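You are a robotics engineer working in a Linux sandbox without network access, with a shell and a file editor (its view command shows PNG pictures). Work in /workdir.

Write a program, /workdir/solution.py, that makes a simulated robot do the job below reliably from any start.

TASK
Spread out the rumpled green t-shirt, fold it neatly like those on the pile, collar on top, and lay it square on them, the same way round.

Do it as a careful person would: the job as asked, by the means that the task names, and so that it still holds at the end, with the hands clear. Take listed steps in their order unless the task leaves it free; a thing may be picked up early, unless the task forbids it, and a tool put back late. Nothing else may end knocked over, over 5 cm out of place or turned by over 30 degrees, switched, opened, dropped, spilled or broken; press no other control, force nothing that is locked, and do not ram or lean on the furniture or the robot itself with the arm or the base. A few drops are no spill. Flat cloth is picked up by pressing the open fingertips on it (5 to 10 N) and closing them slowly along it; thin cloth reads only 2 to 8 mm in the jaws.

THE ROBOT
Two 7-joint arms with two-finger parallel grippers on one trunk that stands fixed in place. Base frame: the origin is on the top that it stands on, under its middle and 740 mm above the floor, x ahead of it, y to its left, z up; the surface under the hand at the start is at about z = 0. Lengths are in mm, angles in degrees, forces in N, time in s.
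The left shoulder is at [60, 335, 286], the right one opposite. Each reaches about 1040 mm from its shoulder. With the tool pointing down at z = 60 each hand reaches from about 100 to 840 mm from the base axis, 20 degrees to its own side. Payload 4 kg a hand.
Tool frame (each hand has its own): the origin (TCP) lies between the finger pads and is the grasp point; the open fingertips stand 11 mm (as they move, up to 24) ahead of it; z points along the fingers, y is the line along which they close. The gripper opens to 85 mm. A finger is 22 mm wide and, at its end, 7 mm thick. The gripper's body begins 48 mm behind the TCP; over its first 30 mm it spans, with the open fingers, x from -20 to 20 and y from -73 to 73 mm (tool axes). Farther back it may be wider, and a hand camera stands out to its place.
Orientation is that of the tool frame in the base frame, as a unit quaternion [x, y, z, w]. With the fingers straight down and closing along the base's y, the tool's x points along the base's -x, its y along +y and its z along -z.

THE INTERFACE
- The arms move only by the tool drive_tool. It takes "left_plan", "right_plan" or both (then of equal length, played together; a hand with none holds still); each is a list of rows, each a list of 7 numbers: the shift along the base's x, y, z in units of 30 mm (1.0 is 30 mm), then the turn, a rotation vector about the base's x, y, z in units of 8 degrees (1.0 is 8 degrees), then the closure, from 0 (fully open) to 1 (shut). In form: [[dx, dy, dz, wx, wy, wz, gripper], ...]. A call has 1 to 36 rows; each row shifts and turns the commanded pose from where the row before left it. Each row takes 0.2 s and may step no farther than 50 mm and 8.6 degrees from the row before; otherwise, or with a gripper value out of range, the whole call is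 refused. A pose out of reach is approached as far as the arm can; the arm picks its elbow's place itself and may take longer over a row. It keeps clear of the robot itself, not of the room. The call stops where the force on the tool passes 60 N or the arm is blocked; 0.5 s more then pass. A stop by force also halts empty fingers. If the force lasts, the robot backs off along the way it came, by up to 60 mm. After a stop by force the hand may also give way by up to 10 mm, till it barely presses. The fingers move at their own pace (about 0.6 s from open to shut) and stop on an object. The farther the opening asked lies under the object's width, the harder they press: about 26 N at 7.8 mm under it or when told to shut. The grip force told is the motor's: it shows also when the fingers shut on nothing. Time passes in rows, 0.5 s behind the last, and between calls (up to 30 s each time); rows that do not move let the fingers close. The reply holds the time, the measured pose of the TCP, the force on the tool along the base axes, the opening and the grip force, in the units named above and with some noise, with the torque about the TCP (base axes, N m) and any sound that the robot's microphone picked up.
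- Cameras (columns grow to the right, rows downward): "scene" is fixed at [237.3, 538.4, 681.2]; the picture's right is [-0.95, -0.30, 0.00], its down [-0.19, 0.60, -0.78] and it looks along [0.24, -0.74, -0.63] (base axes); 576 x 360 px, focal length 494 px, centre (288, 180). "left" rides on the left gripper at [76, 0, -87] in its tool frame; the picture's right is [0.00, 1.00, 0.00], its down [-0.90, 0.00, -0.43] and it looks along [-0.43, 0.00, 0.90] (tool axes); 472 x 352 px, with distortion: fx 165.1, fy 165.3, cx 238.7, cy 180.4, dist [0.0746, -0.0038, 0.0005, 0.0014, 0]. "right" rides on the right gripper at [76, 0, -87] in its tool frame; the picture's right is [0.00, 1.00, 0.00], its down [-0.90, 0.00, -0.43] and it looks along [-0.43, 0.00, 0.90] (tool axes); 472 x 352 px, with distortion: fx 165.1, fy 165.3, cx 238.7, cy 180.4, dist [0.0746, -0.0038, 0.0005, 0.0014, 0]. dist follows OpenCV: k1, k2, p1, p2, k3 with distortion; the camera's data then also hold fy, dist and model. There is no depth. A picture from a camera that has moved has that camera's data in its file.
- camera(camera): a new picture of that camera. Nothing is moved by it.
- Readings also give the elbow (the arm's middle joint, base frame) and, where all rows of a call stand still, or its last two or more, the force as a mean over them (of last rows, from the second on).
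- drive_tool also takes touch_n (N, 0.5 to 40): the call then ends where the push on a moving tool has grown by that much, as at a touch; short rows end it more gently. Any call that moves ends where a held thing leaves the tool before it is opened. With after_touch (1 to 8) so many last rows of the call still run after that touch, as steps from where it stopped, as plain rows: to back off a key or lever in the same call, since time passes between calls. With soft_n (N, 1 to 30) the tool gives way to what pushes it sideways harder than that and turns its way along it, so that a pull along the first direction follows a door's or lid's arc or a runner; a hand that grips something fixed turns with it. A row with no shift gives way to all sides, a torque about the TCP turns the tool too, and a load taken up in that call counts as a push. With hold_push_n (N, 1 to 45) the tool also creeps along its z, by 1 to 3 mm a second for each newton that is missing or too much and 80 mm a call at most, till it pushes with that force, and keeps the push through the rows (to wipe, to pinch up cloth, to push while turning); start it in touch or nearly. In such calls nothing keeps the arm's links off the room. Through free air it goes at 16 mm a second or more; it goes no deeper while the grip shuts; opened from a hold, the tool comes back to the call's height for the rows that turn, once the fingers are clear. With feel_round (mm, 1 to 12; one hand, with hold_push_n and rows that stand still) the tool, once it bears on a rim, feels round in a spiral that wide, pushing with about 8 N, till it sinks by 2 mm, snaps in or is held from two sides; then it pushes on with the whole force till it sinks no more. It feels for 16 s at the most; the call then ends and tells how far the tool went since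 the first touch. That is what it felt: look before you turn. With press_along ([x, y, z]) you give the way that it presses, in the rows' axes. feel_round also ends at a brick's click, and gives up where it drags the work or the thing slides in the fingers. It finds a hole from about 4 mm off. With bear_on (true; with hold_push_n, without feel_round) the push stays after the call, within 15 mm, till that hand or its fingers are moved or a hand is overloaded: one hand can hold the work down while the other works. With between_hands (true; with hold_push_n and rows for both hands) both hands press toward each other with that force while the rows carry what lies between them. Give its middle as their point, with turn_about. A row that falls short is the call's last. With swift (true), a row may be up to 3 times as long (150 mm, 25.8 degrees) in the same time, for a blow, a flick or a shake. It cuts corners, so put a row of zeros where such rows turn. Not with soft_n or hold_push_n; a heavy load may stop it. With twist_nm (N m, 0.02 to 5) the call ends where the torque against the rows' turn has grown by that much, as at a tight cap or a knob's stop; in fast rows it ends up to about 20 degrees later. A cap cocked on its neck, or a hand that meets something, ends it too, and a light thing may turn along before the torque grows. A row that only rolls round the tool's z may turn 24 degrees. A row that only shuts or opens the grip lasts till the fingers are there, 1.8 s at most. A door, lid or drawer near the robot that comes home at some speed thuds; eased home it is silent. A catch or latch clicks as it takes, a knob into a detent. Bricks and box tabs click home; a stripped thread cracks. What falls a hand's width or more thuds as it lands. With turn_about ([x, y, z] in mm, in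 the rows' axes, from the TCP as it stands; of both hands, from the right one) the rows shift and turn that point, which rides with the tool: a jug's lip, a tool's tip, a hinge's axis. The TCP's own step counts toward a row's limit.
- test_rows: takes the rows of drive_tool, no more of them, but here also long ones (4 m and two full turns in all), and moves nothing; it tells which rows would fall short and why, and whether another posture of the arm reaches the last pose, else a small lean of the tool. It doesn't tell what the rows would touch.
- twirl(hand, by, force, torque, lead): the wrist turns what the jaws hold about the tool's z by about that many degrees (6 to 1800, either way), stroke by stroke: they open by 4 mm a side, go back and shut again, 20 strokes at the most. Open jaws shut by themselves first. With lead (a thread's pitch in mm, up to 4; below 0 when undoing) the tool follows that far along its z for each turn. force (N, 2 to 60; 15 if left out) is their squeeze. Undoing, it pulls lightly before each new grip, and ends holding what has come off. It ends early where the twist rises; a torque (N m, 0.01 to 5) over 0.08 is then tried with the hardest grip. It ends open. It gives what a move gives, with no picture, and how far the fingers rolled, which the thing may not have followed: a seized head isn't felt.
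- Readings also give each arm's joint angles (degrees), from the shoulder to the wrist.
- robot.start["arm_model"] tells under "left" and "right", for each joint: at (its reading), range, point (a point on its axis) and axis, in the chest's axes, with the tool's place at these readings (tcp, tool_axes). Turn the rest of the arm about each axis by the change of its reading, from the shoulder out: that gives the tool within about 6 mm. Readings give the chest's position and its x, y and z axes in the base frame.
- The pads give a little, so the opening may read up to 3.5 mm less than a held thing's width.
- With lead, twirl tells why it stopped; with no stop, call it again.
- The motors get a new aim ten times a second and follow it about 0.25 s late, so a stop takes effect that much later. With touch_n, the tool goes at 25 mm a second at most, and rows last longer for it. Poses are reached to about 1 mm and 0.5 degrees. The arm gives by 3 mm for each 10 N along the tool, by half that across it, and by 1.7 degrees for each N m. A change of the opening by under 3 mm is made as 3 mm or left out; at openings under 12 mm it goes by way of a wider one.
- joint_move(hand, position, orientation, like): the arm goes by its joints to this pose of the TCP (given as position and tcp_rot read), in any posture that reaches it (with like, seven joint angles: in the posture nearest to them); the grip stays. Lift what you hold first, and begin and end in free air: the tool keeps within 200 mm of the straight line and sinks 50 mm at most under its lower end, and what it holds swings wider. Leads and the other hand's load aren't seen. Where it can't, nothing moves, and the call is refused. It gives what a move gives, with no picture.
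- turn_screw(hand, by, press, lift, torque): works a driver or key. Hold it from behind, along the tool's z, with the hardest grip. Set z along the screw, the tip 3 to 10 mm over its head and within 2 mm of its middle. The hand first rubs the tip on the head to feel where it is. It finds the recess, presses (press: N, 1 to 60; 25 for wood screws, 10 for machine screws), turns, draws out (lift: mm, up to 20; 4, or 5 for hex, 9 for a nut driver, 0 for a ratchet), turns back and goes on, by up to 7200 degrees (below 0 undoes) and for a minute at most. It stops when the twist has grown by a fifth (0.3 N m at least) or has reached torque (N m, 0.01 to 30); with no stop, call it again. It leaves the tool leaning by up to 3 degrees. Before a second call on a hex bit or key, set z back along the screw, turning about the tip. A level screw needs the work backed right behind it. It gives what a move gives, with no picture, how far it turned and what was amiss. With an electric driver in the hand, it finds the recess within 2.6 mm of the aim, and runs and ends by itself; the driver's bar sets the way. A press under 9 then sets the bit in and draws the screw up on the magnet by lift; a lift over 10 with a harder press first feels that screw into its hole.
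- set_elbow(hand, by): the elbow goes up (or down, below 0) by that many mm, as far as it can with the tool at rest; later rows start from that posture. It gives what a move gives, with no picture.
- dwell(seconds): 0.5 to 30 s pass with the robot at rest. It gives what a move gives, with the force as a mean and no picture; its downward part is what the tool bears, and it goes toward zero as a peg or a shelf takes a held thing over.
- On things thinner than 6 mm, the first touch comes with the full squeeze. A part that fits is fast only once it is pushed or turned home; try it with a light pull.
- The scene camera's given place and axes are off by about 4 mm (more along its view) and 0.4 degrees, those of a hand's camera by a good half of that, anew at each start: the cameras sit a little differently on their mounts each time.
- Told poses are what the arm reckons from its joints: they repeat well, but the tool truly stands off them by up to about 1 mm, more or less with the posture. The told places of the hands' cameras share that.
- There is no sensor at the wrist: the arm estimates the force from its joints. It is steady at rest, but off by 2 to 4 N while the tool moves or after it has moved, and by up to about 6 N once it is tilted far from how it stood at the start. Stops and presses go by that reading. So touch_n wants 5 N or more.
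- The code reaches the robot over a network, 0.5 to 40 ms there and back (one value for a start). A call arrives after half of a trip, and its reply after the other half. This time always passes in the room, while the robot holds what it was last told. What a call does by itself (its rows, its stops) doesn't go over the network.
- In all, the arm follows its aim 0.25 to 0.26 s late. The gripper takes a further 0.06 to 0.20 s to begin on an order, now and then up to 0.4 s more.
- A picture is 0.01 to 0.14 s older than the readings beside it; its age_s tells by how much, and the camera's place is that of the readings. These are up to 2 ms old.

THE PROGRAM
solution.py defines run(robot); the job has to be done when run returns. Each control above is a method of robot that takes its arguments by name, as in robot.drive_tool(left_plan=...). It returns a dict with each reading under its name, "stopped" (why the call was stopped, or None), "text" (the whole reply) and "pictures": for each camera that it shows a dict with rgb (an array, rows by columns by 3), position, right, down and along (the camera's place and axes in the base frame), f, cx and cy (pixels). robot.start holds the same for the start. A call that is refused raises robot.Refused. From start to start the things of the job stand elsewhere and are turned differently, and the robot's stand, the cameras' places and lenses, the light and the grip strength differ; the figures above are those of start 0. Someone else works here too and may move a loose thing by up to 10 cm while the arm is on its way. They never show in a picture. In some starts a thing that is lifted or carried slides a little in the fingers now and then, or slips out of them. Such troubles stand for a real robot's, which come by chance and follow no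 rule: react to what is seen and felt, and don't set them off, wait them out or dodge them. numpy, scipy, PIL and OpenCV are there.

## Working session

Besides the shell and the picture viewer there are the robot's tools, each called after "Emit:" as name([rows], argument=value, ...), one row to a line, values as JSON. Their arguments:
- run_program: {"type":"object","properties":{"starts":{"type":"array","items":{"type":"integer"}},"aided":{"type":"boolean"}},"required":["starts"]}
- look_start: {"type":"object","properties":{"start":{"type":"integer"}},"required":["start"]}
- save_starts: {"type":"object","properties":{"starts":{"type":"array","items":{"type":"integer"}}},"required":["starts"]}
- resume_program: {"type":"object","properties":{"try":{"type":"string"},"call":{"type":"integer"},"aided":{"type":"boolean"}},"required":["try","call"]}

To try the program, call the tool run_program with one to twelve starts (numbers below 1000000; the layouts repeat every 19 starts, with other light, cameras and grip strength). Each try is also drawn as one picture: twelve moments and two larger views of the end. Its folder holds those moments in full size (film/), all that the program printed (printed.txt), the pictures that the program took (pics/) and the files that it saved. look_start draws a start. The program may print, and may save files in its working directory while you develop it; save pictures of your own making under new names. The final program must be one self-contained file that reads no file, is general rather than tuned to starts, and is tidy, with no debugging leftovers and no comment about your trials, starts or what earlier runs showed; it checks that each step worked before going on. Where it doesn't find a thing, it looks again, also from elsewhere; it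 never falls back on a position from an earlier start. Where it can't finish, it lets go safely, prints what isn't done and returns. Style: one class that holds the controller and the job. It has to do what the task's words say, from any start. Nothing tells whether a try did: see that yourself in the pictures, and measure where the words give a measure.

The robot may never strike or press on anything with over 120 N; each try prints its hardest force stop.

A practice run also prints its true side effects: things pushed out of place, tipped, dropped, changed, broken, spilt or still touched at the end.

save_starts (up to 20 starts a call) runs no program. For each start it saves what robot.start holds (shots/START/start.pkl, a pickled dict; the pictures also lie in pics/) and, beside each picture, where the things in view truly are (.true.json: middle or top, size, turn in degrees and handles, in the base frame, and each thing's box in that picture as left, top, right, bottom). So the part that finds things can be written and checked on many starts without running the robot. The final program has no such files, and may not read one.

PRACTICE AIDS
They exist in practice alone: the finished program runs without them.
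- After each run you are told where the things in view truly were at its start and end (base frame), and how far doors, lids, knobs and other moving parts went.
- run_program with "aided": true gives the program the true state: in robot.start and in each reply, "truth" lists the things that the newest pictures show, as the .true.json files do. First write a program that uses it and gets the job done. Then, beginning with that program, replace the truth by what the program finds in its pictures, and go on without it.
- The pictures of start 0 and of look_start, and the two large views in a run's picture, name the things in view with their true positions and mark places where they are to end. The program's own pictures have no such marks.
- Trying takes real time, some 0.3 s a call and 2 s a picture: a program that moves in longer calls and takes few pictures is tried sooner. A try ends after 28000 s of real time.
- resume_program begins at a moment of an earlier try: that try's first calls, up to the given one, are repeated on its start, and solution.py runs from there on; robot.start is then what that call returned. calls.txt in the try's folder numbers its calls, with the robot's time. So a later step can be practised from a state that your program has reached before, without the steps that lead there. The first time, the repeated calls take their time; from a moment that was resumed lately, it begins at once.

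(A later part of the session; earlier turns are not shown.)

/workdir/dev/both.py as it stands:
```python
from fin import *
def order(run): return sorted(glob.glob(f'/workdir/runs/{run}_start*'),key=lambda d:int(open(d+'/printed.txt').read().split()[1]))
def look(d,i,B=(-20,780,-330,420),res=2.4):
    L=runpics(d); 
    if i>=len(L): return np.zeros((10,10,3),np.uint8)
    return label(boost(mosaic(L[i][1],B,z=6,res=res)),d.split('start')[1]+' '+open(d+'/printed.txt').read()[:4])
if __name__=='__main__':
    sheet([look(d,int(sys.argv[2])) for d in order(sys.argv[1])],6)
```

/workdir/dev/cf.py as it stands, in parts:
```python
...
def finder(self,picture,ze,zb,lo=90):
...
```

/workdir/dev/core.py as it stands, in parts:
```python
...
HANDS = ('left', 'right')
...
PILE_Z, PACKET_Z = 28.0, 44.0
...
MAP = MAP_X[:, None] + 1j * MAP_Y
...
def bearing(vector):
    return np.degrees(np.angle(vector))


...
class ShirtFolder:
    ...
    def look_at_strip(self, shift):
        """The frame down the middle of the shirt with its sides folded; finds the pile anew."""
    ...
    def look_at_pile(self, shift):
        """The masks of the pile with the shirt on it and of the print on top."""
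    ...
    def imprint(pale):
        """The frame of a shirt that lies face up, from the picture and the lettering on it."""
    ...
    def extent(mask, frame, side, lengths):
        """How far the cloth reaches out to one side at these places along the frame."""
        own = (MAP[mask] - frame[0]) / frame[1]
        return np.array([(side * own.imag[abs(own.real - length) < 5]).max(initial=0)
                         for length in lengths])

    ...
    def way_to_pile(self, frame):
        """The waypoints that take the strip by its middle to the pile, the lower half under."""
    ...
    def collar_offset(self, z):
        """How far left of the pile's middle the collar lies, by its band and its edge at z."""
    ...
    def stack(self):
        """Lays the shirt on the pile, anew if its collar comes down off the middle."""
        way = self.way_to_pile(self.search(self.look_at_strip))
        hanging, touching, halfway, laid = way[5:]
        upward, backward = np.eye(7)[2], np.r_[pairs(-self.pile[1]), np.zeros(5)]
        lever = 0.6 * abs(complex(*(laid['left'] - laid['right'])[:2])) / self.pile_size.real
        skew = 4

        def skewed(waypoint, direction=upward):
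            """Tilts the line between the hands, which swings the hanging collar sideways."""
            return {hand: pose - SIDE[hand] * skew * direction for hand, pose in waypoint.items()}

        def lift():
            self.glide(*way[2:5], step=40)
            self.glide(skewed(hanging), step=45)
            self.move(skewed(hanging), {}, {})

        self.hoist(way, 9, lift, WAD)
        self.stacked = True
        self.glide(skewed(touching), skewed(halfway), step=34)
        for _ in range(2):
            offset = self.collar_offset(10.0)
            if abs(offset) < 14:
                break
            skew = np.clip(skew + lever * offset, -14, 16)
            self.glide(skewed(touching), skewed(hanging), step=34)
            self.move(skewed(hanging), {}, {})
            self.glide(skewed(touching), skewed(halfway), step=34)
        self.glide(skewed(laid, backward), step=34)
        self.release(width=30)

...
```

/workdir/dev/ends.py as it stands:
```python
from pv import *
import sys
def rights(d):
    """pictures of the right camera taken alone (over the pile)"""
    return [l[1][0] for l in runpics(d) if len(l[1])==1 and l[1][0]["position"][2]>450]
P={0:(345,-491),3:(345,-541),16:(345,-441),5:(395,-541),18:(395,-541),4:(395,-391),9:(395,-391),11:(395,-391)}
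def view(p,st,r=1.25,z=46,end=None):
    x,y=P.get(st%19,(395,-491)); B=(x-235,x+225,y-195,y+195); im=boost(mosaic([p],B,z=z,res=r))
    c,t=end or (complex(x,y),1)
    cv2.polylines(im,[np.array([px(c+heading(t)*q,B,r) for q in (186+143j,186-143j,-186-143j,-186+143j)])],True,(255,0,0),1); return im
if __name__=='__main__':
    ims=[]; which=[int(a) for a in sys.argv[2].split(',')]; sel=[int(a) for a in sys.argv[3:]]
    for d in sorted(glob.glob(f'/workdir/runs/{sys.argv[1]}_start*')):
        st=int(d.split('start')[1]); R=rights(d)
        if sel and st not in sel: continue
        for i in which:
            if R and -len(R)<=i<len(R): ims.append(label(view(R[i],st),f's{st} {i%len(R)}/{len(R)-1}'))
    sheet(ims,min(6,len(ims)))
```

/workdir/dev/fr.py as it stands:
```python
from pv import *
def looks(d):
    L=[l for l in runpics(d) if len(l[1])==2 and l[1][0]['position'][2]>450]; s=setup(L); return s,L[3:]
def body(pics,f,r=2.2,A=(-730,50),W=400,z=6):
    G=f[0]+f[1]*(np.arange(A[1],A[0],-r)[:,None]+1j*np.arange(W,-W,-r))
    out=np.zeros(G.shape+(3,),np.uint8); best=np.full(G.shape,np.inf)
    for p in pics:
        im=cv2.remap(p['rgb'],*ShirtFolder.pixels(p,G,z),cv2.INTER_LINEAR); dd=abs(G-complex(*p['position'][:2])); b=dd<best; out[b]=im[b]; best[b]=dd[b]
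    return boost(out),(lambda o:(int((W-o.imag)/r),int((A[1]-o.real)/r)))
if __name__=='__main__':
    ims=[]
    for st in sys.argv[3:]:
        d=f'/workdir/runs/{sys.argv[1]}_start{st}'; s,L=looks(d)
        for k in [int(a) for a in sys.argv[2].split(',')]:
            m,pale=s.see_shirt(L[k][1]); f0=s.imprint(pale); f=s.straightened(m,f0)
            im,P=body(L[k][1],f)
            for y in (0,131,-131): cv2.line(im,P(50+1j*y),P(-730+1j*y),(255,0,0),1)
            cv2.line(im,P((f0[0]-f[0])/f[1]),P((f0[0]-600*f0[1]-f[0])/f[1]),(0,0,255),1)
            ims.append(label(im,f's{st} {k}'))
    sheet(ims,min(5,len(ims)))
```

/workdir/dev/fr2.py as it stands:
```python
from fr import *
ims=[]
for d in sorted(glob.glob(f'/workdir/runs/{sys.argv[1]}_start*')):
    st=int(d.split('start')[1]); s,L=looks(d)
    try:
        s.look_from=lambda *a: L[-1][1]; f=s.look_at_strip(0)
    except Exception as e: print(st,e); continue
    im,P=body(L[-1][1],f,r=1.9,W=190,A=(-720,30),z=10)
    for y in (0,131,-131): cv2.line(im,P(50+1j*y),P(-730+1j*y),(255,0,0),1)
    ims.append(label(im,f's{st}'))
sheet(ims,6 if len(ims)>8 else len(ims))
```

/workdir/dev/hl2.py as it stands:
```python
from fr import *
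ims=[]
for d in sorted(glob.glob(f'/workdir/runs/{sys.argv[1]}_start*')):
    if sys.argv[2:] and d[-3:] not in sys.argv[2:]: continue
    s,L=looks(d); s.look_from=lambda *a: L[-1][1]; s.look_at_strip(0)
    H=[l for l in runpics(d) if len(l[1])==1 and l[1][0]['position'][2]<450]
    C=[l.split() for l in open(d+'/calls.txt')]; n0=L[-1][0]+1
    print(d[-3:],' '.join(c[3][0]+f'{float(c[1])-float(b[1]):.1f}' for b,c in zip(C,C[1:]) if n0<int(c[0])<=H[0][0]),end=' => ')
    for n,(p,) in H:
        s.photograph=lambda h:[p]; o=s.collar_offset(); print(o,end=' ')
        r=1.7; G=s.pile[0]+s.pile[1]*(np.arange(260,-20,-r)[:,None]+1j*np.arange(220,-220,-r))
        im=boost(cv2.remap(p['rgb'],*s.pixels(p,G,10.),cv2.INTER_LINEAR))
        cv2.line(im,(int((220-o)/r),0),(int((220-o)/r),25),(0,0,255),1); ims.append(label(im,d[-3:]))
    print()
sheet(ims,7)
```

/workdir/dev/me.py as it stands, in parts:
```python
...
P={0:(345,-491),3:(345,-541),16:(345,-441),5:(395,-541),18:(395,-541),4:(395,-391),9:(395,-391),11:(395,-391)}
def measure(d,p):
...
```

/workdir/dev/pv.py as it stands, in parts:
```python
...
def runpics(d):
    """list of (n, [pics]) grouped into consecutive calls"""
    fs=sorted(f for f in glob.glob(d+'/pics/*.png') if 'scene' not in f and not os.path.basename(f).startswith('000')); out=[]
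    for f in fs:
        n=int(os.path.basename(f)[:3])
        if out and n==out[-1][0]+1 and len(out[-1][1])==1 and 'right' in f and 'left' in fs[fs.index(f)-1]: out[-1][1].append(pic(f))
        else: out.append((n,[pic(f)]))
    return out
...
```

```bash
cd /workdir/dev; cat > bk.py <<'E'
from cf import *
import me
rows=[]
for run in ('060','062','063'):
    for d in sorted(glob.glob(f'/workdir/runs/{run}_start*')):
        s,L=looks(d); s.look_from=lambda *a: L[-1][1]; s.look_at_strip(0)
        C=[l.split()[3] for l in open(d+'/calls.txt')]; n=C[L[-1][0]:].count('test_rows')
        H=[l[1][0] for l in runpics(d) if len(l[1])==1 and l[1][0]['position'][2]<450]; R=ends.rights(d)
        m=me.measure(d,R[-1]); o,y,t=finder(s,R[0],44.,48.,60); oh,yh,th=finder(s,H[-1],10.,PILE_Z)
        s.move=lambda *a:None; s.photograph=lambda h:[R[0]]; mk,p=s.look_at_pile(0); f=s.imprint(p)
        own=(MAP[mk]-s.pile[0])/s.pile[1]; nl,nr=[-own.real[abs(own.imag-y)<8].min() for y in (100,-100)]
        rows.append((n,d[-3:],int(d[-3:])%19,len(H),oh,o,y,t,bearing(f[1]/s.pile[1]),nl,nr,m['near'],m['nearmax']))
for r in sorted(rows): print(*r[:4],*[f'{v:5.0f}' for v in r[4:]])
E
echo "tests start layout looks | half final y t texttilt nearL nearR near nearmax"; python bk.py
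```

```text
tests start layout looks | half final y t texttilt nearL nearR near nearmax
0 342 0 2   -14    12   172   -14     3   202   180     5    16
0 343 1 2     2     8   183     7     2   179   179    -4    -2
0 344 2 2    -2     4   182     8    -2   170   181   -10    -5
0 345 3 2    10     0   183     4    -5   190   188     3     5
0 346 4 2     0     4   188    -4     0   174   185    -4    -1
0 347 5 2    14    10   174    -0    -1   187   183    -1     2
0 348 6 1    -4     8   180   -10     0   181   181    -4    -3
0 349 7 1    10     2   175    15    -1   171   177   -11    -9
0 350 8 1     0    -2   166    15     0   184   187     4     6
0 351 9 1    42    58   171   -36    12   212   182    14    28
0 352 10 1    10     6   187     9    -1   176   175   -10    -8
0 353 11 2    40    20   165    -1     3   199   197    14    17
0 354 12 1    -8   -18   182    17    -4   173   184    -6    -3
0 355 13 2   -14    -6   161    -8    -2   178   172    -9    -2
0 356 14 1    -2    14   176    -1     3   185   187     4     8
0 357 15 1   -12     0   175    12     3   179   181     4     6
0 358 16 1    12    28   170    -9     4   200   189    13    16
0 359 17 1    -6   -14   174    22    -3   175   180    -6    -4
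0 360 18 2     2     6   171    -5     0   166   184    -4    -1
0 361 0 2     4     6   175     4     2   184   187     2     4
0 362 1 2     6    -8   178    14    -1   171   186    -7    -2
0 363 2 2    -2   -12   190    10    -4   173   183    -7    -2
0 364 3 2   -20    12   183   -10    -0   194   198    13    16
0 365 4 1    10     0   164    11    -2   184   188     1     3
0 366 5 2    14   -12   181    24    -5   165   191    -3     6
0 367 6 2    -6    -4   176    14    -1   182   177    -5    -1
0 368 7 1     2    -6   176    14    -3   174   183    -4    -1
0 369 8 1     6     4   178    10     1   180   184    -1     2
0 370 9 1     2     4   179    13     1   181   182    -4    -2
0 371 10 1     4    -2   181    16    -1   170   180   -15   -13
0 372 11 1     6    -2   179    11    -0   177   183    -3    -2
0 373 12 1     0    -8   174    19    -3   174   181    -8    -6
0 374 13 1     4     4   176     8     1   175   181    -3     0
0 375 14 2    20     0   188    15    -7   172   191     0     8
0 376 15 1    -2    -4   173    16    -2   176   181    -5    -3
0 377 16 1     0    10   173    -1     2   204   192    11    19
```

```bash
cd /workdir/dev; cat > wp.py <<'E'
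from fr import *
for a in sys.argv[1:]:
    d=glob.glob(f'/workdir/runs/06?_start{a}')[0]; s,L=looks(d); s.look_from=lambda *a: L[-1][1]; f=s.look_at_strip(0)
    C=[l.split()[3] for l in open(d+'/calls.txt')]; i=len(C)-1-C[::-1].index('test_rows'); n=0
    while C[i-n]=='test_rows': n+=1
    k=[0]
    def feas(w): k[0]+=1; return k[0]==n
    s.feasible=feas; s.move=lambda *a,**k:None; s.reset_shoulders=lambda:None
    way=s.way_to_pile(f); print(a,int(a)%19,n,end=' ')
    for w in way[5:6]+way[7:]:
        print('|',*[f"{(complex(*w[h][3:5])/s.pile[1]).real:.0f}" for h in HANDS],end=' ')
    print(np.round(way[-1]['left']))
E
python wp.py 342 345 358 361 364 377 351 353 366 370 372 376 375
```

```text
342 0 2 | -36 -15 | 8 0 | 12 0 [ 179. -411.   76.   10.   46.   98.   nan]
345 3 1 | -68 -17 | -16 0 | 18 0 [ 180. -454.   76.   18.   28.   96.   nan]
358 16 3 | -53 -12 | 9 -0 | 28 2 [ 179. -360.   76.   27.   27.   98.   nan]
361 0 1 | -58 -15 | -0 -0 | 16 -0 [ 180. -408.   76.   15.   31.   96.   nan]
364 3 1 | -69 -17 | -16 0 | 19 0 [ 176. -458.   76.   18.   26.   96.   nan]
377 16 3 | -48 -12 | 16 -0 | 28 5 [ 177. -358.   76.   27.   29.   99.   nan]
351 9 1 | -23 -12 | -0 0 | -0 5 [ 228. -312.   76.   -1.   45.   92.   nan]
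353 11 1 | -23 -12 | 0 0 | 0 5 [ 228. -311.   76.   -1.   45.   92.   nan]
366 5 1 | -55 -25 | -0 -0 | 4 -0 [ 231. -460.   76.    3.   45.   93.   nan]
370 9 1 | -23 -12 | -0 -0 | -0 5 [ 230. -309.   76.   -1.   45.   91.   nan]
372 11 1 | -23 -12 | 0 0 | 0 5 [ 231. -306.   76.   -1.   45.   91.   nan]
376 15 1 | -42 -20 | 0 0 | 0 0 [ 232. -409.   76.   -1.   45.   91.   nan]
375 14 1 | -42 -20 | -0 0 | -0 0 [ 230. -411.   76.   -1.   45.   92.   nan]
```

```bash
cd /workdir/dev; python - <<'E'
s=open('core.py').read()
def rep(a,b):
    global s
    assert s.count(a)==1,a
    s=s.replace(a,b)
rep("""        skew = 4
""","""        skew = 4
        # A hand that leans toward the collar holds the fold behind its own place.
        for pose in laid.values():
            pose += 0.6 * (pose[3:5] @ backward[:2]) * backward
""")
rep("""        for _ in range(2):
            offset = self.collar_offset(10.0)
            if abs(offset) < 14:
""","""        for allowed in (16, 26):
            offset = self.collar_offset(10.0)
            if abs(offset) < allowed:
""")
open('core.py','w').write(s)
E
python - <<'E'
import numpy as np
backward=np.r_[-1,0,np.zeros(5)]; pose=np.array([177,-358,76,27,29,99,np.nan]); pose+=0.6*(pose[3:5]@backward[:2])*backward; print(pose)
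E
python mock.py core.py 063_start377 063_start375| tail -3; cp core.py ../solution.py
```

```text
[ 193.2 -358.    76.    27.    29.    99.     nan]
Left side folded, right side folded.
The shirt lies folded on the pile.
  t 134 calls 77
```

Emit:
run_program(starts=[378,379,380,381,382,383,384,385,386,387,388,389])

```text
start 378: the program ran to its end; ended at 165 s after 83 calls; force stops 0; side effects: none; picture: runs/064_start378/film.png
truly, at the start (base frame, mm): green t-shirt middle [358.0, 30.0, 9.0], its own corners (two of the hem, then the upper outer ends) [[318.0, -111.0, 10.0], [462.0, -34.0, 38.0], [490.0, -221.0, 1.0], [270.0, -17.0, 7.0]], the middle of its top edge [549.0, 160.0, 2.0], 39% lying open
truly, at the end (base frame, mm): green t-shirt middle [382.0, -494.0, 53.0], its own corners (two of the hem, then the upper outer ends) [[500.0, -411.0, 41.0], [499.0, -574.0, 52.0], [473.0, -534.0, 46.0], [454.0, -469.0, 57.0]], the middle of its top edge [576.0, -501.0, 41.0], 30% lying open
truly, parts that move: plant carton left top flap turns from 90 (shut) to 0 (open) degrees: 0 at the start, 0 to 0 on the way, 0 at the end; plant carton front top flap turns from 90 (shut) to 0 (open) degrees: 0 at the start, 0 to 0 on the way, 0 at the end; plant carton left wall turns from 90 (shut) to 0 (open) degrees: 2 at the start, 2 to 2 on the way, 2 at the end
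Left side untidy, right side untidy.
Left side sleeve in, right side open.
Left side open, right side open.
Left side folded, right side open.
Left side folded, right side folded.
The shirt lies folded on the pile.

start 379: the program ran to its end; ended at 157 s after 84 calls; force stops 0; side effects: none; picture: runs/064_start379/film.png
truly, at the start (base frame, mm): green t-shirt middle [426.0, -6.0, 9.0], its own corners (two of the hem, then the upper outer ends) [[315.0, -102.0, 10.0], [477.0, -117.0, 38.0], [397.0, -288.0, 1.0], [326.0, 4.0, 7.0]], the middle of its top edge [656.0, -3.0, 2.0], 39% lying open; folded green t-shirt middle [395.0, -541.0, 29.0], turned -89.0 degrees; folded green t-shirt middle [413.0, -548.0, 9.0], turned -91.0 degrees
truly, at the end (base frame, mm): green t-shirt middle [387.0, -544.0, 53.0], its own corners (two of the hem, then the upper outer ends) [[517.0, -465.0, 45.0], [488.0, -617.0, 52.0], [478.0, -581.0, 47.0], [485.0, -511.0, 45.0]], the middle of its top edge [575.0, -536.0, 41.0], 29% lying open; folded green t-shirt middle [395.0, -541.0, 29.0], turned -89.0 degrees; folded green t-shirt middle [413.0, -548.0, 9.0], turned -91.0 degrees
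truly, parts that move: plant carton left top flap turns from 90 (shut) to 0 (open) degrees: 0 at the start, 0 to 0 on the way, 0 at the end; plant carton front top flap turns from 90 (shut) to 0 (open) degrees: 0 at the start, 0 to 0 on the way, 0 at the end; plant carton left wall turns from 90 (shut) to 0 (open) degrees: 2 at the start, 2 to 2 on the way, 2 at the end
Left side untidy, right side untidy.
Left side sleeve in, right side open.
Left side open, right side open.
Left side folded, right side open.
Left side folded, right side folded.
The shirt lies folded on the pile.

start 380: the program ran to its end; ended at 163 s after 83 calls; force stops 0; side effects: none; picture: runs/064_start380/film.png
truly, at the start (base frame, mm): green t-shirt middle [368.0, 57.0, 9.0], its own corners (two of the hem, then the upper outer ends) [[257.0, -39.0, 10.0], [419.0, -54.0, 38.0], [339.0, -225.0, 1.0], [268.0, 67.0, 7.0]], the middle of its top edge [598.0, 60.0, 2.0], 39% lying open; folded green t-shirt middle [345.0, -491.0, 29.0], turned -89.0 degrees
truly, at the end (base frame, mm): green t-shirt middle [333.0, -493.0, 54.0], its own corners (two of the hem, then the upper outer ends) [[459.0, -388.0, 41.0], [426.0, -567.0, 57.0], [438.0, -525.0, 46.0], [413.0, -478.0, 44.0]], the middle of its top edge [530.0, -483.0, 41.0], 29% lying open; folded green t-shirt middle [345.0, -491.0, 29.0], turned -89.0 degrees; folded green t-shirt middle [363.0, -498.0, 9.0], turned -91.0 degrees
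truly, parts that move: plant carton left top flap turns from 90 (shut) to 0 (open) degrees: 0 at the start, 0 to 0 on the way, 0 at the end; plant carton front top flap turns from 90 (shut) to 0 (open) degrees: 0 at the start, 0 to 0 on the way, 0 at the end; plant carton left wall turns from 90 (shut) to 0 (open) degrees: 2 at the start, 2 to 2 on the way, 2 at the end
Left side untidy, right side untidy.
Left side sleeve in, right side open.
Left side open, right side open.
Left side folded, right side open.
Left side folded, right side folded.
The shirt lies folded on the pile.

start 381: the program ran to its end; ended at 177 s after 88 calls; force stops 0; side effects: none; picture: runs/064_start381/film.png
truly, at the start (base frame, mm): green t-shirt middle [357.0, -19.0, 9.0], its own corners (two of the hem, then the upper outer ends) [[294.0, -151.0, 10.0], [449.0, -99.0, 38.0], [445.0, -288.0, 1.0], [262.0, -50.0, 7.0]], the middle of its top edge [566.0, 78.0, 2.0], 39% lying open; folded green t-shirt middle [395.0, -491.0, 29.0], turned -89.0 degrees; folded green t-shirt middle [413.0, -498.0, 9.0], turned -91.0 degrees
truly, at the end (base frame, mm): green t-shirt middle [379.0, -494.0, 54.0], its own corners (two of the hem, then the upper outer ends) [[500.0, -414.0, 48.0], [472.0, -535.0, 47.0], [490.0, -551.0, 40.0], [479.0, -433.0, 46.0]], the middle of its top edge [570.0, -489.0, 41.0], 29% lying open
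truly, parts that move: plant carton left top flap turns from 90 (shut) to 0 (open) degrees: 0 at the start, 0 to 0 on the way, 0 at the end; plant carton front top flap turns from 90 (shut) to 0 (open) degrees: 0 at the start, 0 to 0 on the way, 0 at the end; plant carton left wall turns from 90 (shut) to 0 (open) degrees: 2 at the start, 2 to 2 on the way, 2 at the end
Left side untidy, right side untidy.
Left side sleeve in, right side open.
Left side open, right side open.
Left side folded, right side open.
Left side folded, right side folded.
The shirt lies folded on the pile.

start 382: the program ran to its end; ended at 174 s after 92 calls; force stops 0; side effects: none; picture: runs/064_start382/film.png
truly, at the start (base frame, mm): green t-shirt middle [388.0, 4.0, 9.0], its own corners (two of the hem, then the upper outer ends) [[342.0, -135.0, 10.0], [489.0, -65.0, 38.0], [507.0, -253.0, 1.0], [298.0, -38.0, 7.0]], the middle of its top edge [585.0, 124.0, 2.0], 39% lying open; folded green t-shirt middle [395.0, -491.0, 29.0], turned -89.0 degrees; folded green t-shirt middle [413.0, -498.0, 9.0], turned -91.0 degrees
truly, at the end (base frame, mm): green t-shirt middle [381.0, -490.0, 52.0], its own corners (two of the hem, then the upper outer ends) [[485.0, -414.0, 58.0], [526.0, -574.0, 49.0], [483.0, -488.0, 47.0], [466.0, -431.0, 51.0]], the middle of its top edge [570.0, -468.0, 41.0], 29% lying open; folded green t-shirt middle [389.0, -484.0, 29.0], turned -86.0 degrees; folded green t-shirt middle [410.0, -492.0, 9.0], turned -90.0 degrees
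truly, parts that move: plant carton left top flap turns from 90 (shut) to 0 (open) degrees: 0 at the start, 0 to 0 on the way, 0 at the end; plant carton front top flap turns from 90 (shut) to 0 (open) degrees: 0 at the start, 0 to 0 on the way, 0 at the end; plant carton left wall turns from 90 (shut) to 0 (open) degrees: 2 at the start, 2 to 2 on the way, 2 at the end
Left side untidy, right side untidy.
Left side sleeve in, right side open.
Left side open, right side open.
Left side folded, right side open.
Left side folded, right side folded.
The shirt lies folded on the pile.

start 383: the program ran to its end; ended at 161 s after 115 calls; force stops 0; side effects: none; picture: runs/064_start383/film.png
truly, at the start (base frame, mm): green t-shirt middle [306.0, -22.0, 9.0], its own corners (two of the hem, then the upper outer ends) [[229.0, -146.0, 10.0], [388.0, -112.0, 38.0], [363.0, -299.0, 1.0], [209.0, -42.0, 7.0]], the middle of its top edge [525.0, 50.0, 2.0], 39% lying open; folded green t-shirt middle [345.0, -541.0, 29.0], turned -89.0 degrees; folded green t-shirt middle [363.0, -548.0, 9.0], turned -91.0 degrees
truly, at the end (base frame, mm): green t-shirt middle [332.0, -552.0, 56.0], its own corners (two of the hem, then the upper outer ends) [[418.0, -518.0, 45.0], [436.0, -599.0, 50.0], [426.0, -576.0, 45.0], [410.0, -529.0, 49.0]], the middle of its top edge [516.0, -518.0, 41.0], 27% lying open; folded green t-shirt middle [345.0, -541.0, 29.0], turned -89.0 degrees
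truly, parts that move: plant carton left top flap turns from 90 (shut) to 0 (open) degrees: 0 at the start, 0 to 0 on the way, 0 at the end; plant carton front top flap turns from 90 (shut) to 0 (open) degrees: 0 at the start, 0 to 0 on the way, 0 at the end; plant carton left wall turns from 90 (shut) to 0 (open) degrees: 2 at the start, 2 to 2 on the way, 2 at the end
Left side untidy, right side untidy.
Left side sleeve in, right side open.
Left side open, right side open.
Left side folded, right side open.
Left side folded, right side folded.
The shirt lies folded on the pile.

start 384: the program ran to its end; ended at 174 s after 85 calls; force stops 0; side effects: none; picture: runs/064_start384/film.png
truly, at the start (base frame, mm): green t-shirt middle [353.0, 100.0, 9.0], its own corners (two of the hem, then the upper outer ends) [[284.0, -29.0, 10.0], [441.0, 16.0, 38.0], [427.0, -173.0, 1.0], [257.0, 73.0, 7.0]], the middle of its top edge [567.0, 186.0, 2.0], 39% lying open; folded green t-shirt middle [395.0, -391.0, 29.0], turned -89.0 degrees; folded green t-shirt middle [413.0, -398.0, 9.0], turned -91.0 degrees
truly, at the end (base frame, mm): green t-shirt middle [381.0, -392.0, 53.0], its own corners (two of the hem, then the upper outer ends) [[512.0, -319.0, 43.0], [485.0, -456.0, 45.0], [489.0, -406.0, 45.0], [466.0, -374.0, 44.0]], the middle of its top edge [576.0, -375.0, 41.0], 29% lying open
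truly, parts that move: plant carton left top flap turns from 90 (shut) to 0 (open) degrees: 0 at the start, 0 to 0 on the way, 0 at the end; plant carton front top flap turns from 90 (shut) to 0 (open) degrees: 0 at the start, 0 to 0 on the way, 0 at the end; plant carton left wall turns from 90 (shut) to 0 (open) degrees: 2 at the start, 2 to 2 on the way, 2 at the end
Left side untidy, right side untidy.
Left side sleeve in, right side open.
Left side open, right side open.
Left side folded, right side open.
Left side folded, right side folded.
The shirt lies folded on the pile.

start 385: the program ran to its end; ended at 154 s after 77 calls; force stops 0; side effects: none; picture: runs/064_start385/film.png
truly, at the start (base frame, mm): green t-shirt middle [390.0, -33.0, 9.0], its own corners (two of the hem, then the upper outer ends) [[303.0, -150.0, 10.0], [465.0, -130.0, 38.0], [423.0, -314.0, 1.0], [291.0, -45.0, 7.0]], the middle of its top edge [615.0, 19.0, 2.0], 39% lying open; folded green t-shirt middle [395.0, -541.0, 29.0], turned -89.0 degrees; folded green t-shirt middle [413.0, -548.0, 9.0], turned -91.0 degrees
truly, at the end (base frame, mm): green t-shirt middle [376.0, -545.0, 55.0], its own corners (two of the hem, then the upper outer ends) [[494.0, -446.0, 45.0], [463.0, -606.0, 61.0], [480.0, -565.0, 44.0], [461.0, -456.0, 57.0]], the middle of its top edge [571.0, -553.0, 41.0], 29% lying open; folded green t-shirt middle [395.0, -541.0, 29.0], turned -89.0 degrees; folded green t-shirt middle [413.0, -548.0, 9.0], turned -91.0 degrees
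truly, parts that move: plant carton left top flap turns from 90 (shut) to 0 (open) degrees: 0 at the start, 0 to 0 on the way, 0 at the end; plant carton front top flap turns from 90 (shut) to 0 (open) degrees: 0 at the start, 0 to 0 on the way, 0 at the end; plant carton left wall turns from 90 (shut) to 0 (open) degrees: 2 at the start, 2 to 2 on the way, 2 at the end
Left side untidy, right side untidy.
Left side open, right side open.
Left side folded, right side open.
Left side folded, right side folded.
The shirt lies folded on the pile.

start 386: the program ran to its end; ended at 151 s after 77 calls; force stops 0; side effects: none; picture: runs/064_start386/film.png
truly, at the start (base frame, mm): green t-shirt middle [377.0, 4.0, 9.0], its own corners (two of the hem, then the upper outer ends) [[340.0, -137.0, 10.0], [483.0, -58.0, 38.0], [513.0, -244.0, 1.0], [290.0, -44.0, 7.0]], the middle of its top edge [566.0, 137.0, 2.0], 39% lying open; folded green t-shirt middle [395.0, -491.0, 29.0], turned -89.0 degrees; folded green t-shirt middle [413.0, -498.0, 9.0], turned -91.0 degrees
truly, at the end (base frame, mm): green t-shirt middle [379.0, -498.0, 54.0], its own corners (two of the hem, then the upper outer ends) [[508.0, -396.0, 44.0], [495.0, -552.0, 56.0], [472.0, -505.0, 45.0], [452.0, -465.0, 47.0]], the middle of its top edge [563.0, -481.0, 41.0], 28% lying open; folded green t-shirt middle [395.0, -491.0, 29.0], turned -89.0 degrees; folded green t-shirt middle [413.0, -498.0, 9.0], turned -91.0 degrees
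truly, parts that move: plant carton left top flap turns from 90 (shut) to 0 (open) degrees: 0 at the start, 0 to 0 on the way, 0 at the end; plant carton front top flap turns from 90 (shut) to 0 (open) degrees: 0 at the start, 0 to 0 on the way, 0 at the end; plant carton left wall turns from 90 (shut) to 0 (open) degrees: 2 at the start, 2 to 2 on the way, 2 at the end
Left side untidy, right side untidy.
Left side open, right side open.
Left side folded, right side open.
Left side folded, right side folded.
The shirt lies folded on the pile.

start 387: the program ran to its end; ended at 185 s after 89 calls; force stops 0; side effects: none; picture: runs/064_start387/film.png
truly, at the start (base frame, mm): green t-shirt middle [379.0, 38.0, 9.0], its own corners (two of the hem, then the upper outer ends) [[282.0, -72.0, 10.0], [445.0, -65.0, 38.0], [388.0, -245.0, 1.0], [279.0, 34.0, 7.0]], the middle of its top edge [607.0, 72.0, 2.0], 39% lying open
truly, at the end (base frame, mm): green t-shirt middle [382.0, -488.0, 56.0], its own corners (two of the hem, then the upper outer ends) [[482.0, -413.0, 60.0], [477.0, -537.0, 41.0], [485.0, -524.0, 46.0], [444.0, -443.0, 63.0]], the middle of its top edge [578.0, -470.0, 53.0], 29% lying open; folded green t-shirt middle [395.0, -491.0, 29.0], turned -89.0 degrees; folded green t-shirt middle [413.0, -498.0, 9.0], turned -91.0 degrees
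Left side untidy, right side untidy.
Left side sleeve in, right side open.
Left side open, right side open.
Left side folded, right side open.
Left side folded, right side folded.
The shirt lies folded on the pile.

start 388: the program ran to its end; ended at 172 s after 84 calls; force stops 0; side effects: none; picture: runs/064_start388/film.png
truly, at the start (base frame, mm): green t-shirt middle [356.0, 41.0, 9.0], its own corners (two of the hem, then the upper outer ends) [[294.0, -92.0, 10.0], [449.0, -38.0, 38.0], [446.0, -227.0, 1.0], [261.0, 9.0, 7.0]], the middle of its top edge [564.0, 140.0, 2.0], 39% lying open; folded green t-shirt middle [395.0, -491.0, 29.0], turned -89.0 degrees; folded green t-shirt middle [413.0, -498.0, 9.0], turned -91.0 degrees
truly, at the end (base frame, mm): green t-shirt middle [379.0, -495.0, 53.0], its own corners (two of the hem, then the upper outer ends) [[497.0, -391.0, 43.0], [480.0, -545.0, 52.0], [480.0, -538.0, 52.0], [461.0, -449.0, 47.0]], the middle of its top edge [570.0, -496.0, 41.0], 29% lying open; folded green t-shirt middle [395.0, -491.0, 29.0], turned -89.0 degrees
truly, parts that move: plant carton left top flap turns from 90 (shut) to 0 (open) degrees: 0 at the start, 0 to 0 on the way, 0 at the end; plant carton front top flap turns from 90 (shut) to 0 (open) degrees: 0 at the start, 0 to 0 on the way, 0 at the end; plant carton left wall turns from 90 (shut) to 0 (open) degrees: 2 at the start, 2 to 2 on the way, 2 at the end
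Left side untidy, right side untidy.
Left side sleeve in, right side open.
Left side open, right side open.
Left side folded, right side open.
Left side folded, right side folded.
The shirt lies folded on the pile.

start 389: the program ran to its end; ended at 171 s after 77 calls; force stops 0; side effects: none; picture: runs/064_start389/film.png
truly, at the start (base frame, mm): green t-shirt middle [406.0, 117.0, 9.0], its own corners (two of the hem, then the upper outer ends) [[323.0, -4.0, 10.0], [484.0, 23.0, 38.0], [450.0, -163.0, 1.0], [307.0, 101.0, 7.0]], the middle of its top edge [628.0, 178.0, 2.0], 39% lying open
truly, at the end (base frame, mm): green t-shirt middle [382.0, -398.0, 53.0], its own corners (two of the hem, then the upper outer ends) [[500.0, -327.0, 41.0], [488.0, -459.0, 41.0], [495.0, -435.0, 42.0], [467.0, -367.0, 50.0]], the middle of its top edge [576.0, -380.0, 41.0], 29% lying open; folded green t-shirt middle [395.0, -391.0, 29.0], turned -89.0 degrees
truly, parts that move: plant carton left top flap turns from 90 (shut) to 0 (open) degrees: 0 at the start, 0 to 0 on the way, 0 at the end; plant carton front top flap turns from 90 (shut) to 0 (open) degrees: 0 at the start, 0 to 0 on the way, 0 at the end; plant carton left wall turns from 90 (shut) to 0 (open) degrees: 2 at the start, 2 to 2 on the way, 2 at the end
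Left side untidy, right side untidy.
Left side sleeve in, right side open.
Left side open, right side open.
Left side folded, right side open.
Left side folded, right side folded.
The shirt lies folded on the pile.
```

```bash
cd /workdir/dev; cp core.py core_064.py; python me.py 064; python cf.py 064; python fr2.py 064; cp a.png b.png; python ends.py 064 -1
```

```text
           far  near nearm  Lmax  Rmax  Lmid  Rmid    Lf    Rf     W   Len
     378    15     4     7     3    17    -6     6   -13     1   306   394
     379     8    -9    -7    -1    16   -12     1   -16    -2   301   373
     380     9    -6    -4    12     8     3    -0    -9   -15   305   377
     381     1     8     9     1    11    -7     1   -10    -4   297   382
     382     9    -6     2     7    12    -3     2   -13    -3   305   383
     383     7    -3    -0    -5    10   -10     1   -13    -3   291   379
     384     8     0     3     4    10    -0     1    -9   -12   301   383
     385     1     3     5     7     7     2    -2     5   -11   299   378
     386    -2    -6    -4    -3     7    -8     0   -12    -5   290   366
     387     7     1     3     5     6    -2    -2   -13    -8   297   383
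     388     6    -0     2     6    11    -2    -2   -12    -7   303   380
     389     6    -1     3    -7    18   -13     8   -15    -6   297   381
median       7    -1     3     4    10    -5     1   -13    -6   300   380
378 17 half [] -10 y205 t24  laid -14 y181 t20  end -18 y181
379 18 half [] 12 y201 t7  laid -2 y179 t10  end -2 y178
380 0 half [] 4 y210 t22  laid -4 y183 t1  end -4 y184
381 1 half [] -2 y204 t6  laid -6 y175 t10  end -2 y175
382 2 half [-20] -4 y203 t16  laid -2 y182 t11  end 18 y176
383 3 half [] 2 y203 t16  laid 16 y171 t-13  end 18 y172
384 4 half [] 12 y203 t10  laid 10 y181 t9  end 10 y181
385 5 half [] -4 y213 t14  laid -6 y176 t-11  end -6 y176
386 6 half [] -6 y200 t27  laid 0 y167 t-10  end 8 y167
387 7 half [-16] -2 y208 t24  laid 12 y186 t-1  end 8 y186
388 8 half [] -6 y200 t11  laid -10 y172 t14  end -8 y172
389 9 half [] 2 y208 t25  laid 2 y180 t3  end 4 y180
```

View /workdir/dev/a.png

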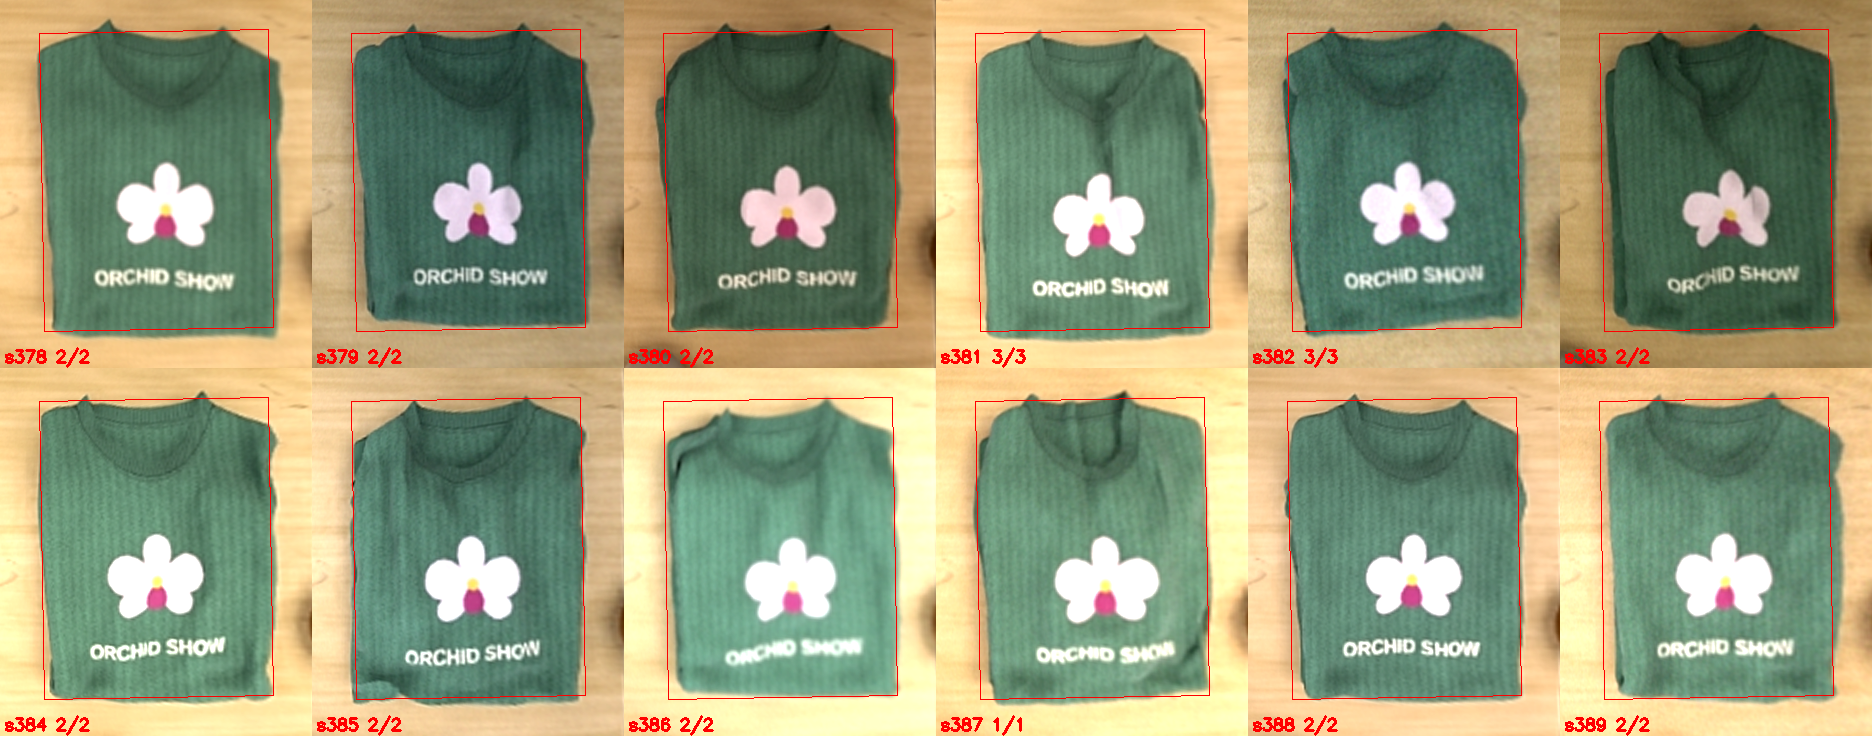

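View /workdir/dev/b.png

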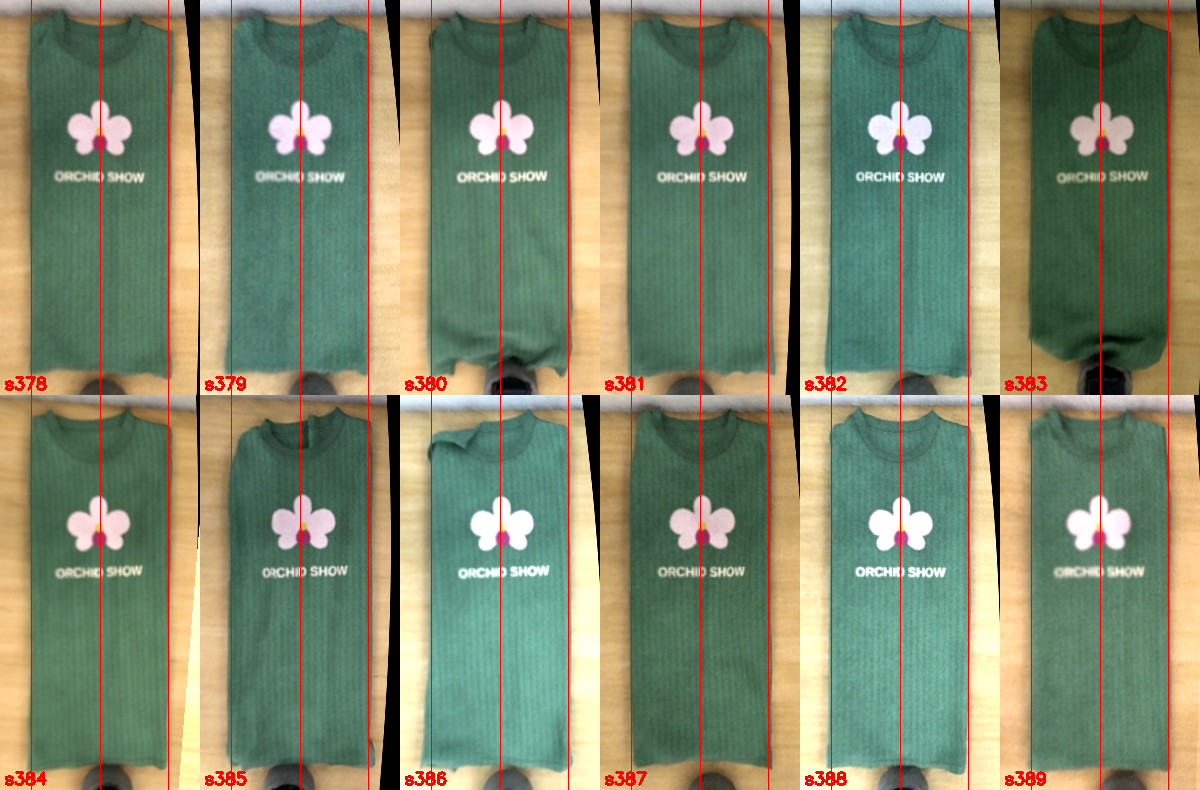

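```bash
cd /workdir/dev; awk '{print $4}' ../runs/064_start383/calls.txt | uniq -c | awk '{printf "%s%s ", $1, substr($2,1,1)}'; echo; python wp.py 383 380; for d in ../runs/06[0234]_start*; do echo -n "${d: -3}:$(awk '{print $4}' $d/calls.txt | uniq -c | grep test | awk '{printf "%s,", $1}') "; done; python hl2.py 064 383 387 382 381 >/dev/null; cp a.png b.png; python ends.py 064 0,1,-1 381 382 383 387
```

```text
1d 2c 1d 2c 1d 2c 11t 9d 2c 1d 1t 6d 2c 1t 7d 2c 1t 7d 2c 1d 2c 33t 7d 1c 3d 1c 4d 2c 
383 3 33 | -20 -15 | -0 -0 | 12 -0 [ 180. -459.   76.   11.   50.   91.   nan]
380 0 1 | -35 -15 | 0 0 | 6 0 [ 181. -406.   76.    5.   45.   94.   nan]
342:11,1,1,1,2, 343:11,1,1,1, 344:11,1,1,1,1, 345:11,1,1,1,1, 346:11,1,1,1,1, 347:11,1,1,1, 348:11,1,1,1, 349:11,1,1,1,1, 350:11,1,1,1, 351:2,1,1,1,1, 352:11,1,1,1,1, 353:2,1,1,1, 354:11,1,1,1, 355:11,1,1,1,1,1, 356:11,1,1,1,1, 357:11,1,1,1,1, 358:11,1,1,1,3, 359:11,1,1,1,1,1, 360:11,1,1,1, 361:11,1,1,1,1, 362:11,1,1,1,1, 363:11,1,1,1,1, 364:11,1,1,1,1, 365:11,1,1,1,1, 366:11,1,1,1, 367:11,1,1,1,1, 368:11,1,1,1,1, 369:11,1,1,1,1, 370:12,1,1,1,1, 371:11,1,1,1,1, 372:1,1,1,1,1, 373:11,1,1,1,1, 374:11,1,1,1,1, 375:11,1,1,1,1, 376:11,1,1,1,1, 377:11,1,1,1,3, 378:11,1,1,1,1, 379:11,1,1,1,1, 380:11,1,1,1,1, 381:11,1,1,1,1, 382:11,1,1,1,1, 383:11,1,1,1,33, 384:12,1,1,1,1, 385:11,1,1,1, 386:11,1,1,1, 387:11,1,1,1,1, 388:11,1,1,1,1, 389:2,1,1,1,1, Traceback (most recent call last):
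  File "/workdir/dev/hl2.py", line 10, in <module>
    s.photograph=lambda h:[p]; o=s.collar_offset(); print(o,end=' ')
                                 ~~~~~~~~~~~~~~~^^
TypeError: ShirtFolder.collar_offset() missing 1 required positional argument: 'z'
```

View /workdir/dev/a.png

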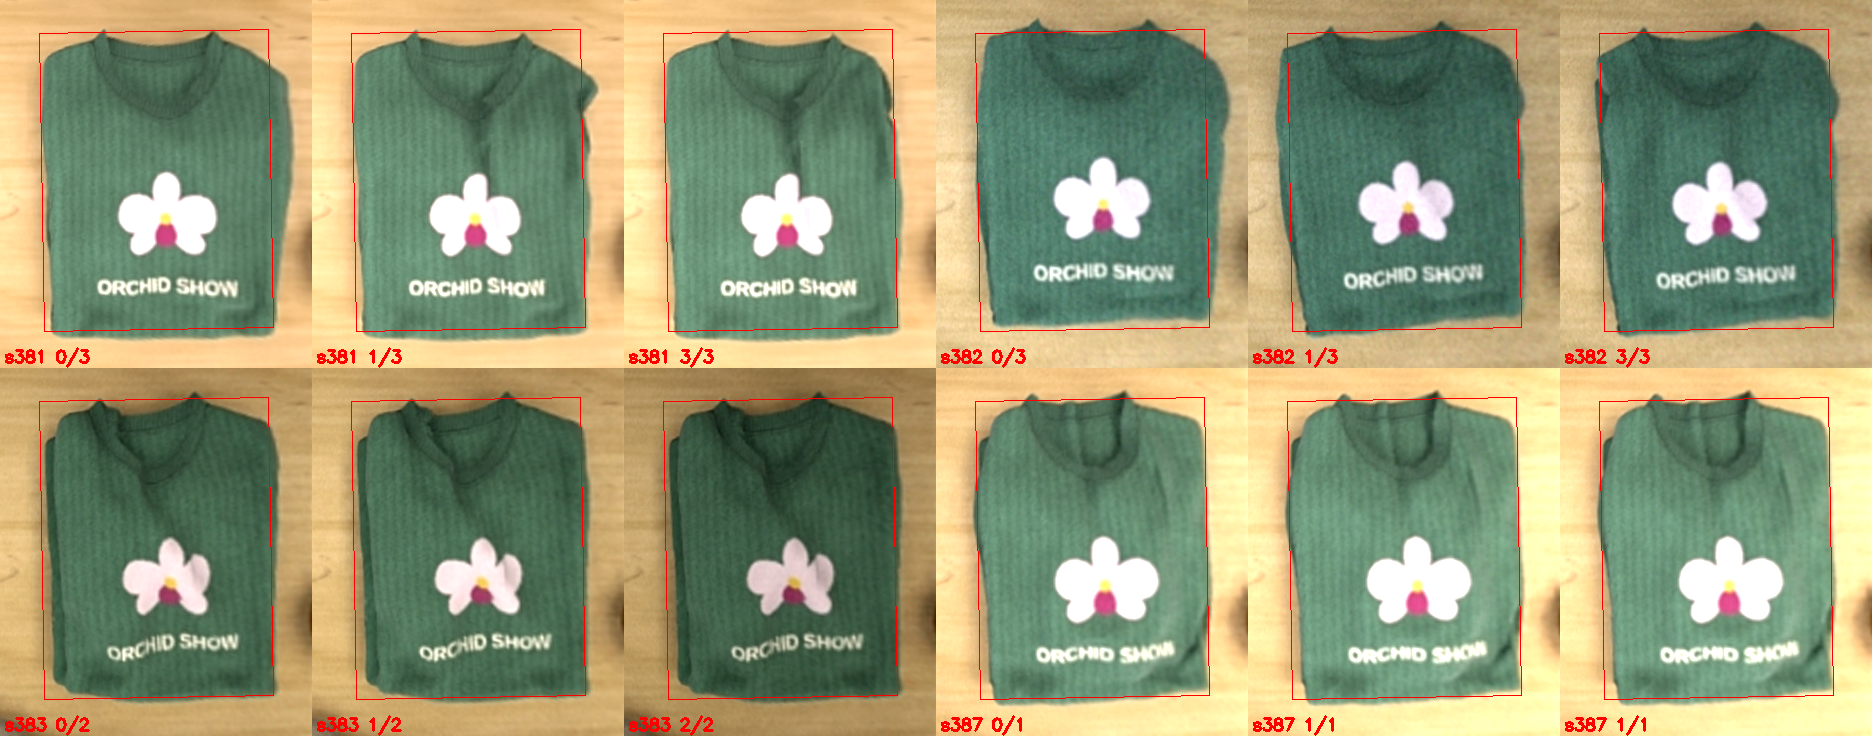

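```bash
cd /workdir/dev; sed -i 's/s.collar_offset()/s.collar_offset(10.)/' hl2.py; cat > pp.py <<'E'
from cf import *
import me
rows=[]
for run in ('060','062','063','064'):
    for d in sorted(glob.glob(f'/workdir/runs/{run}_start*')):
        s,L=looks(d); s.look_from=lambda *a: L[-1][1]; f=s.look_at_strip(0); R=ends.rights(d); m=me.measure(d,R[0])
        s.move=lambda *a:None; s.photograph=lambda h:[R[0]]; mk,p=s.look_at_pile(0); ln=np.arange(-130,145,10); half=s.pile_size.imag/2
        b=[s.extent(mk,s.pile,sd,ln).max()-half for sd in (1,-1)]; c=complex(*ends.P.get(int(d[-3:])%19,(395,-491)))
        rows.append((int(d[-3:]),int(d[-3:])%19,m['Lmax'],m['Rmax'],m['W'],m['Lmid'],m['Rmid'],m['Lf'],m['Rf'],*b,half,(s.pile[0]-c).imag,R[0]['position'][1]-c.imag,finder(s,R[0],44.,48.,60)[0]))
        if d[-3:]=='383': print(s.pile,s.pile_size,f,s.wall,s.focus)
A=np.array(rows); np.set_printoptions(precision=1,suppress=True,linewidth=200)
print('st lay Lmax Rmax W Lmid Rmid Lf Rf bL bR half erry camy collar')
for k in range(4): print(np.median(A[12*k:12*k+12],0)[2:], A[12*k:12*k+12].std(0)[2:5])
for y in (-391,-441,-491,-541): 
    B=A[12:][[ends.P.get(int(l),(395,-491))[1]==y for l in A[12:,1]]]; print(y,len(B),np.median(B,0)[2:])
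print(np.sort(A[12:,4]))
E
python pp.py; cat exp_y.py | head -40
```

```text
(np.complex128(341.31758209016857-541.9034667921816j), np.complex128(0.9997539486719604+0.02218202233393864j)) (357.2698559717309+278.6061005973269j) (np.complex128(679.8079832852993+25.451866018140695j), np.complex128(0.9997337679087054+0.023073649539290125j)) 696.0 0.0
st lay Lmax Rmax W Lmid Rmid Lf Rf bL bR half erry camy collar
[ 13.3  11.  311.2   3.   -1.  -12.3  -8.5  14.6  12.3 139.7  -1.   73.5   7. ] [9.1 5.4 8.6]
[ 12.5  17.  308.6   3.6   2.6 -10.4 -13.5  11.4  18.5 139.3   0.1  73.9   0. ] [ 7.3  9.4 11.4]
[  5.2  18.1 309.6  -1.5   7.1 -10.8 -13.    6.2  19.5 139.5  -0.4  73.8  -2. ] [9.9 6.  5.9]
[  3.1  19.3 308.2  -4.    4.6 -12.4  -5.5   5.3  19.4 139.8  -0.7  73.5  -2. ] [6.  7.3 7.7]
-391 5 [  5.   18.4 308.5  -0.9   6.1  -9.3 -10.5   6.1  18.7 139.7  -0.5  72.4   2. ]
-441 2 [ 23.    4.  313.1  13.4  -5.9  -8.4 -13.5  23.5   6.1 139.3   0.5  73.6  19. ]
-491 23 [  5.2  18.9 310.6  -1.    5.1 -12.3 -12.5   7.2  18.5 139.5  -0.3  74.2  -4. ]
-541 6 [ -3.4  21.  308.3 -10.    6.1 -11.3  -5.   -0.7  20.7 139.5  -1.   74.2   2. ]
[290.7 292.4 296.8 301.3 301.8 302.6 302.7 303.4 304.2 305.1 305.7 305.9 306.1 306.3 307.4 308.  308.5 309.2 310.  310.2 310.5 310.6 312.2 312.5 313.8 313.8 314.5 315.5 315.6 318.8 319.5 320.  324.4
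 324.9 326.6 330.1]
import sys; sys.path.insert(0,'/workdir/dev')
from xv import *
class Y(X):
    once=True
    def holds(s,hand,least=0.9):
        if least==WAD and hand=='left' and s.once: s.once=False; return False
        return super().holds(hand,least)
    def slide(s,grips,push):
        super().slide(grips,push); print(' z',*[s.reading[h+'_position'][2] for h in grips],'f',*[s.reading[h+'_contact_force'][2] for h in grips],end='')
    def collar_offset(s):
        o=super().collar_offset(); print(f' H{o}',end=''); s.own(s.pile); return o
def run(robot):
    s=resumed(robot,'057_start332',Y)
    def f(): s.stack(); print(s.faults(*s.square_up()))
    guard(s,f)
```

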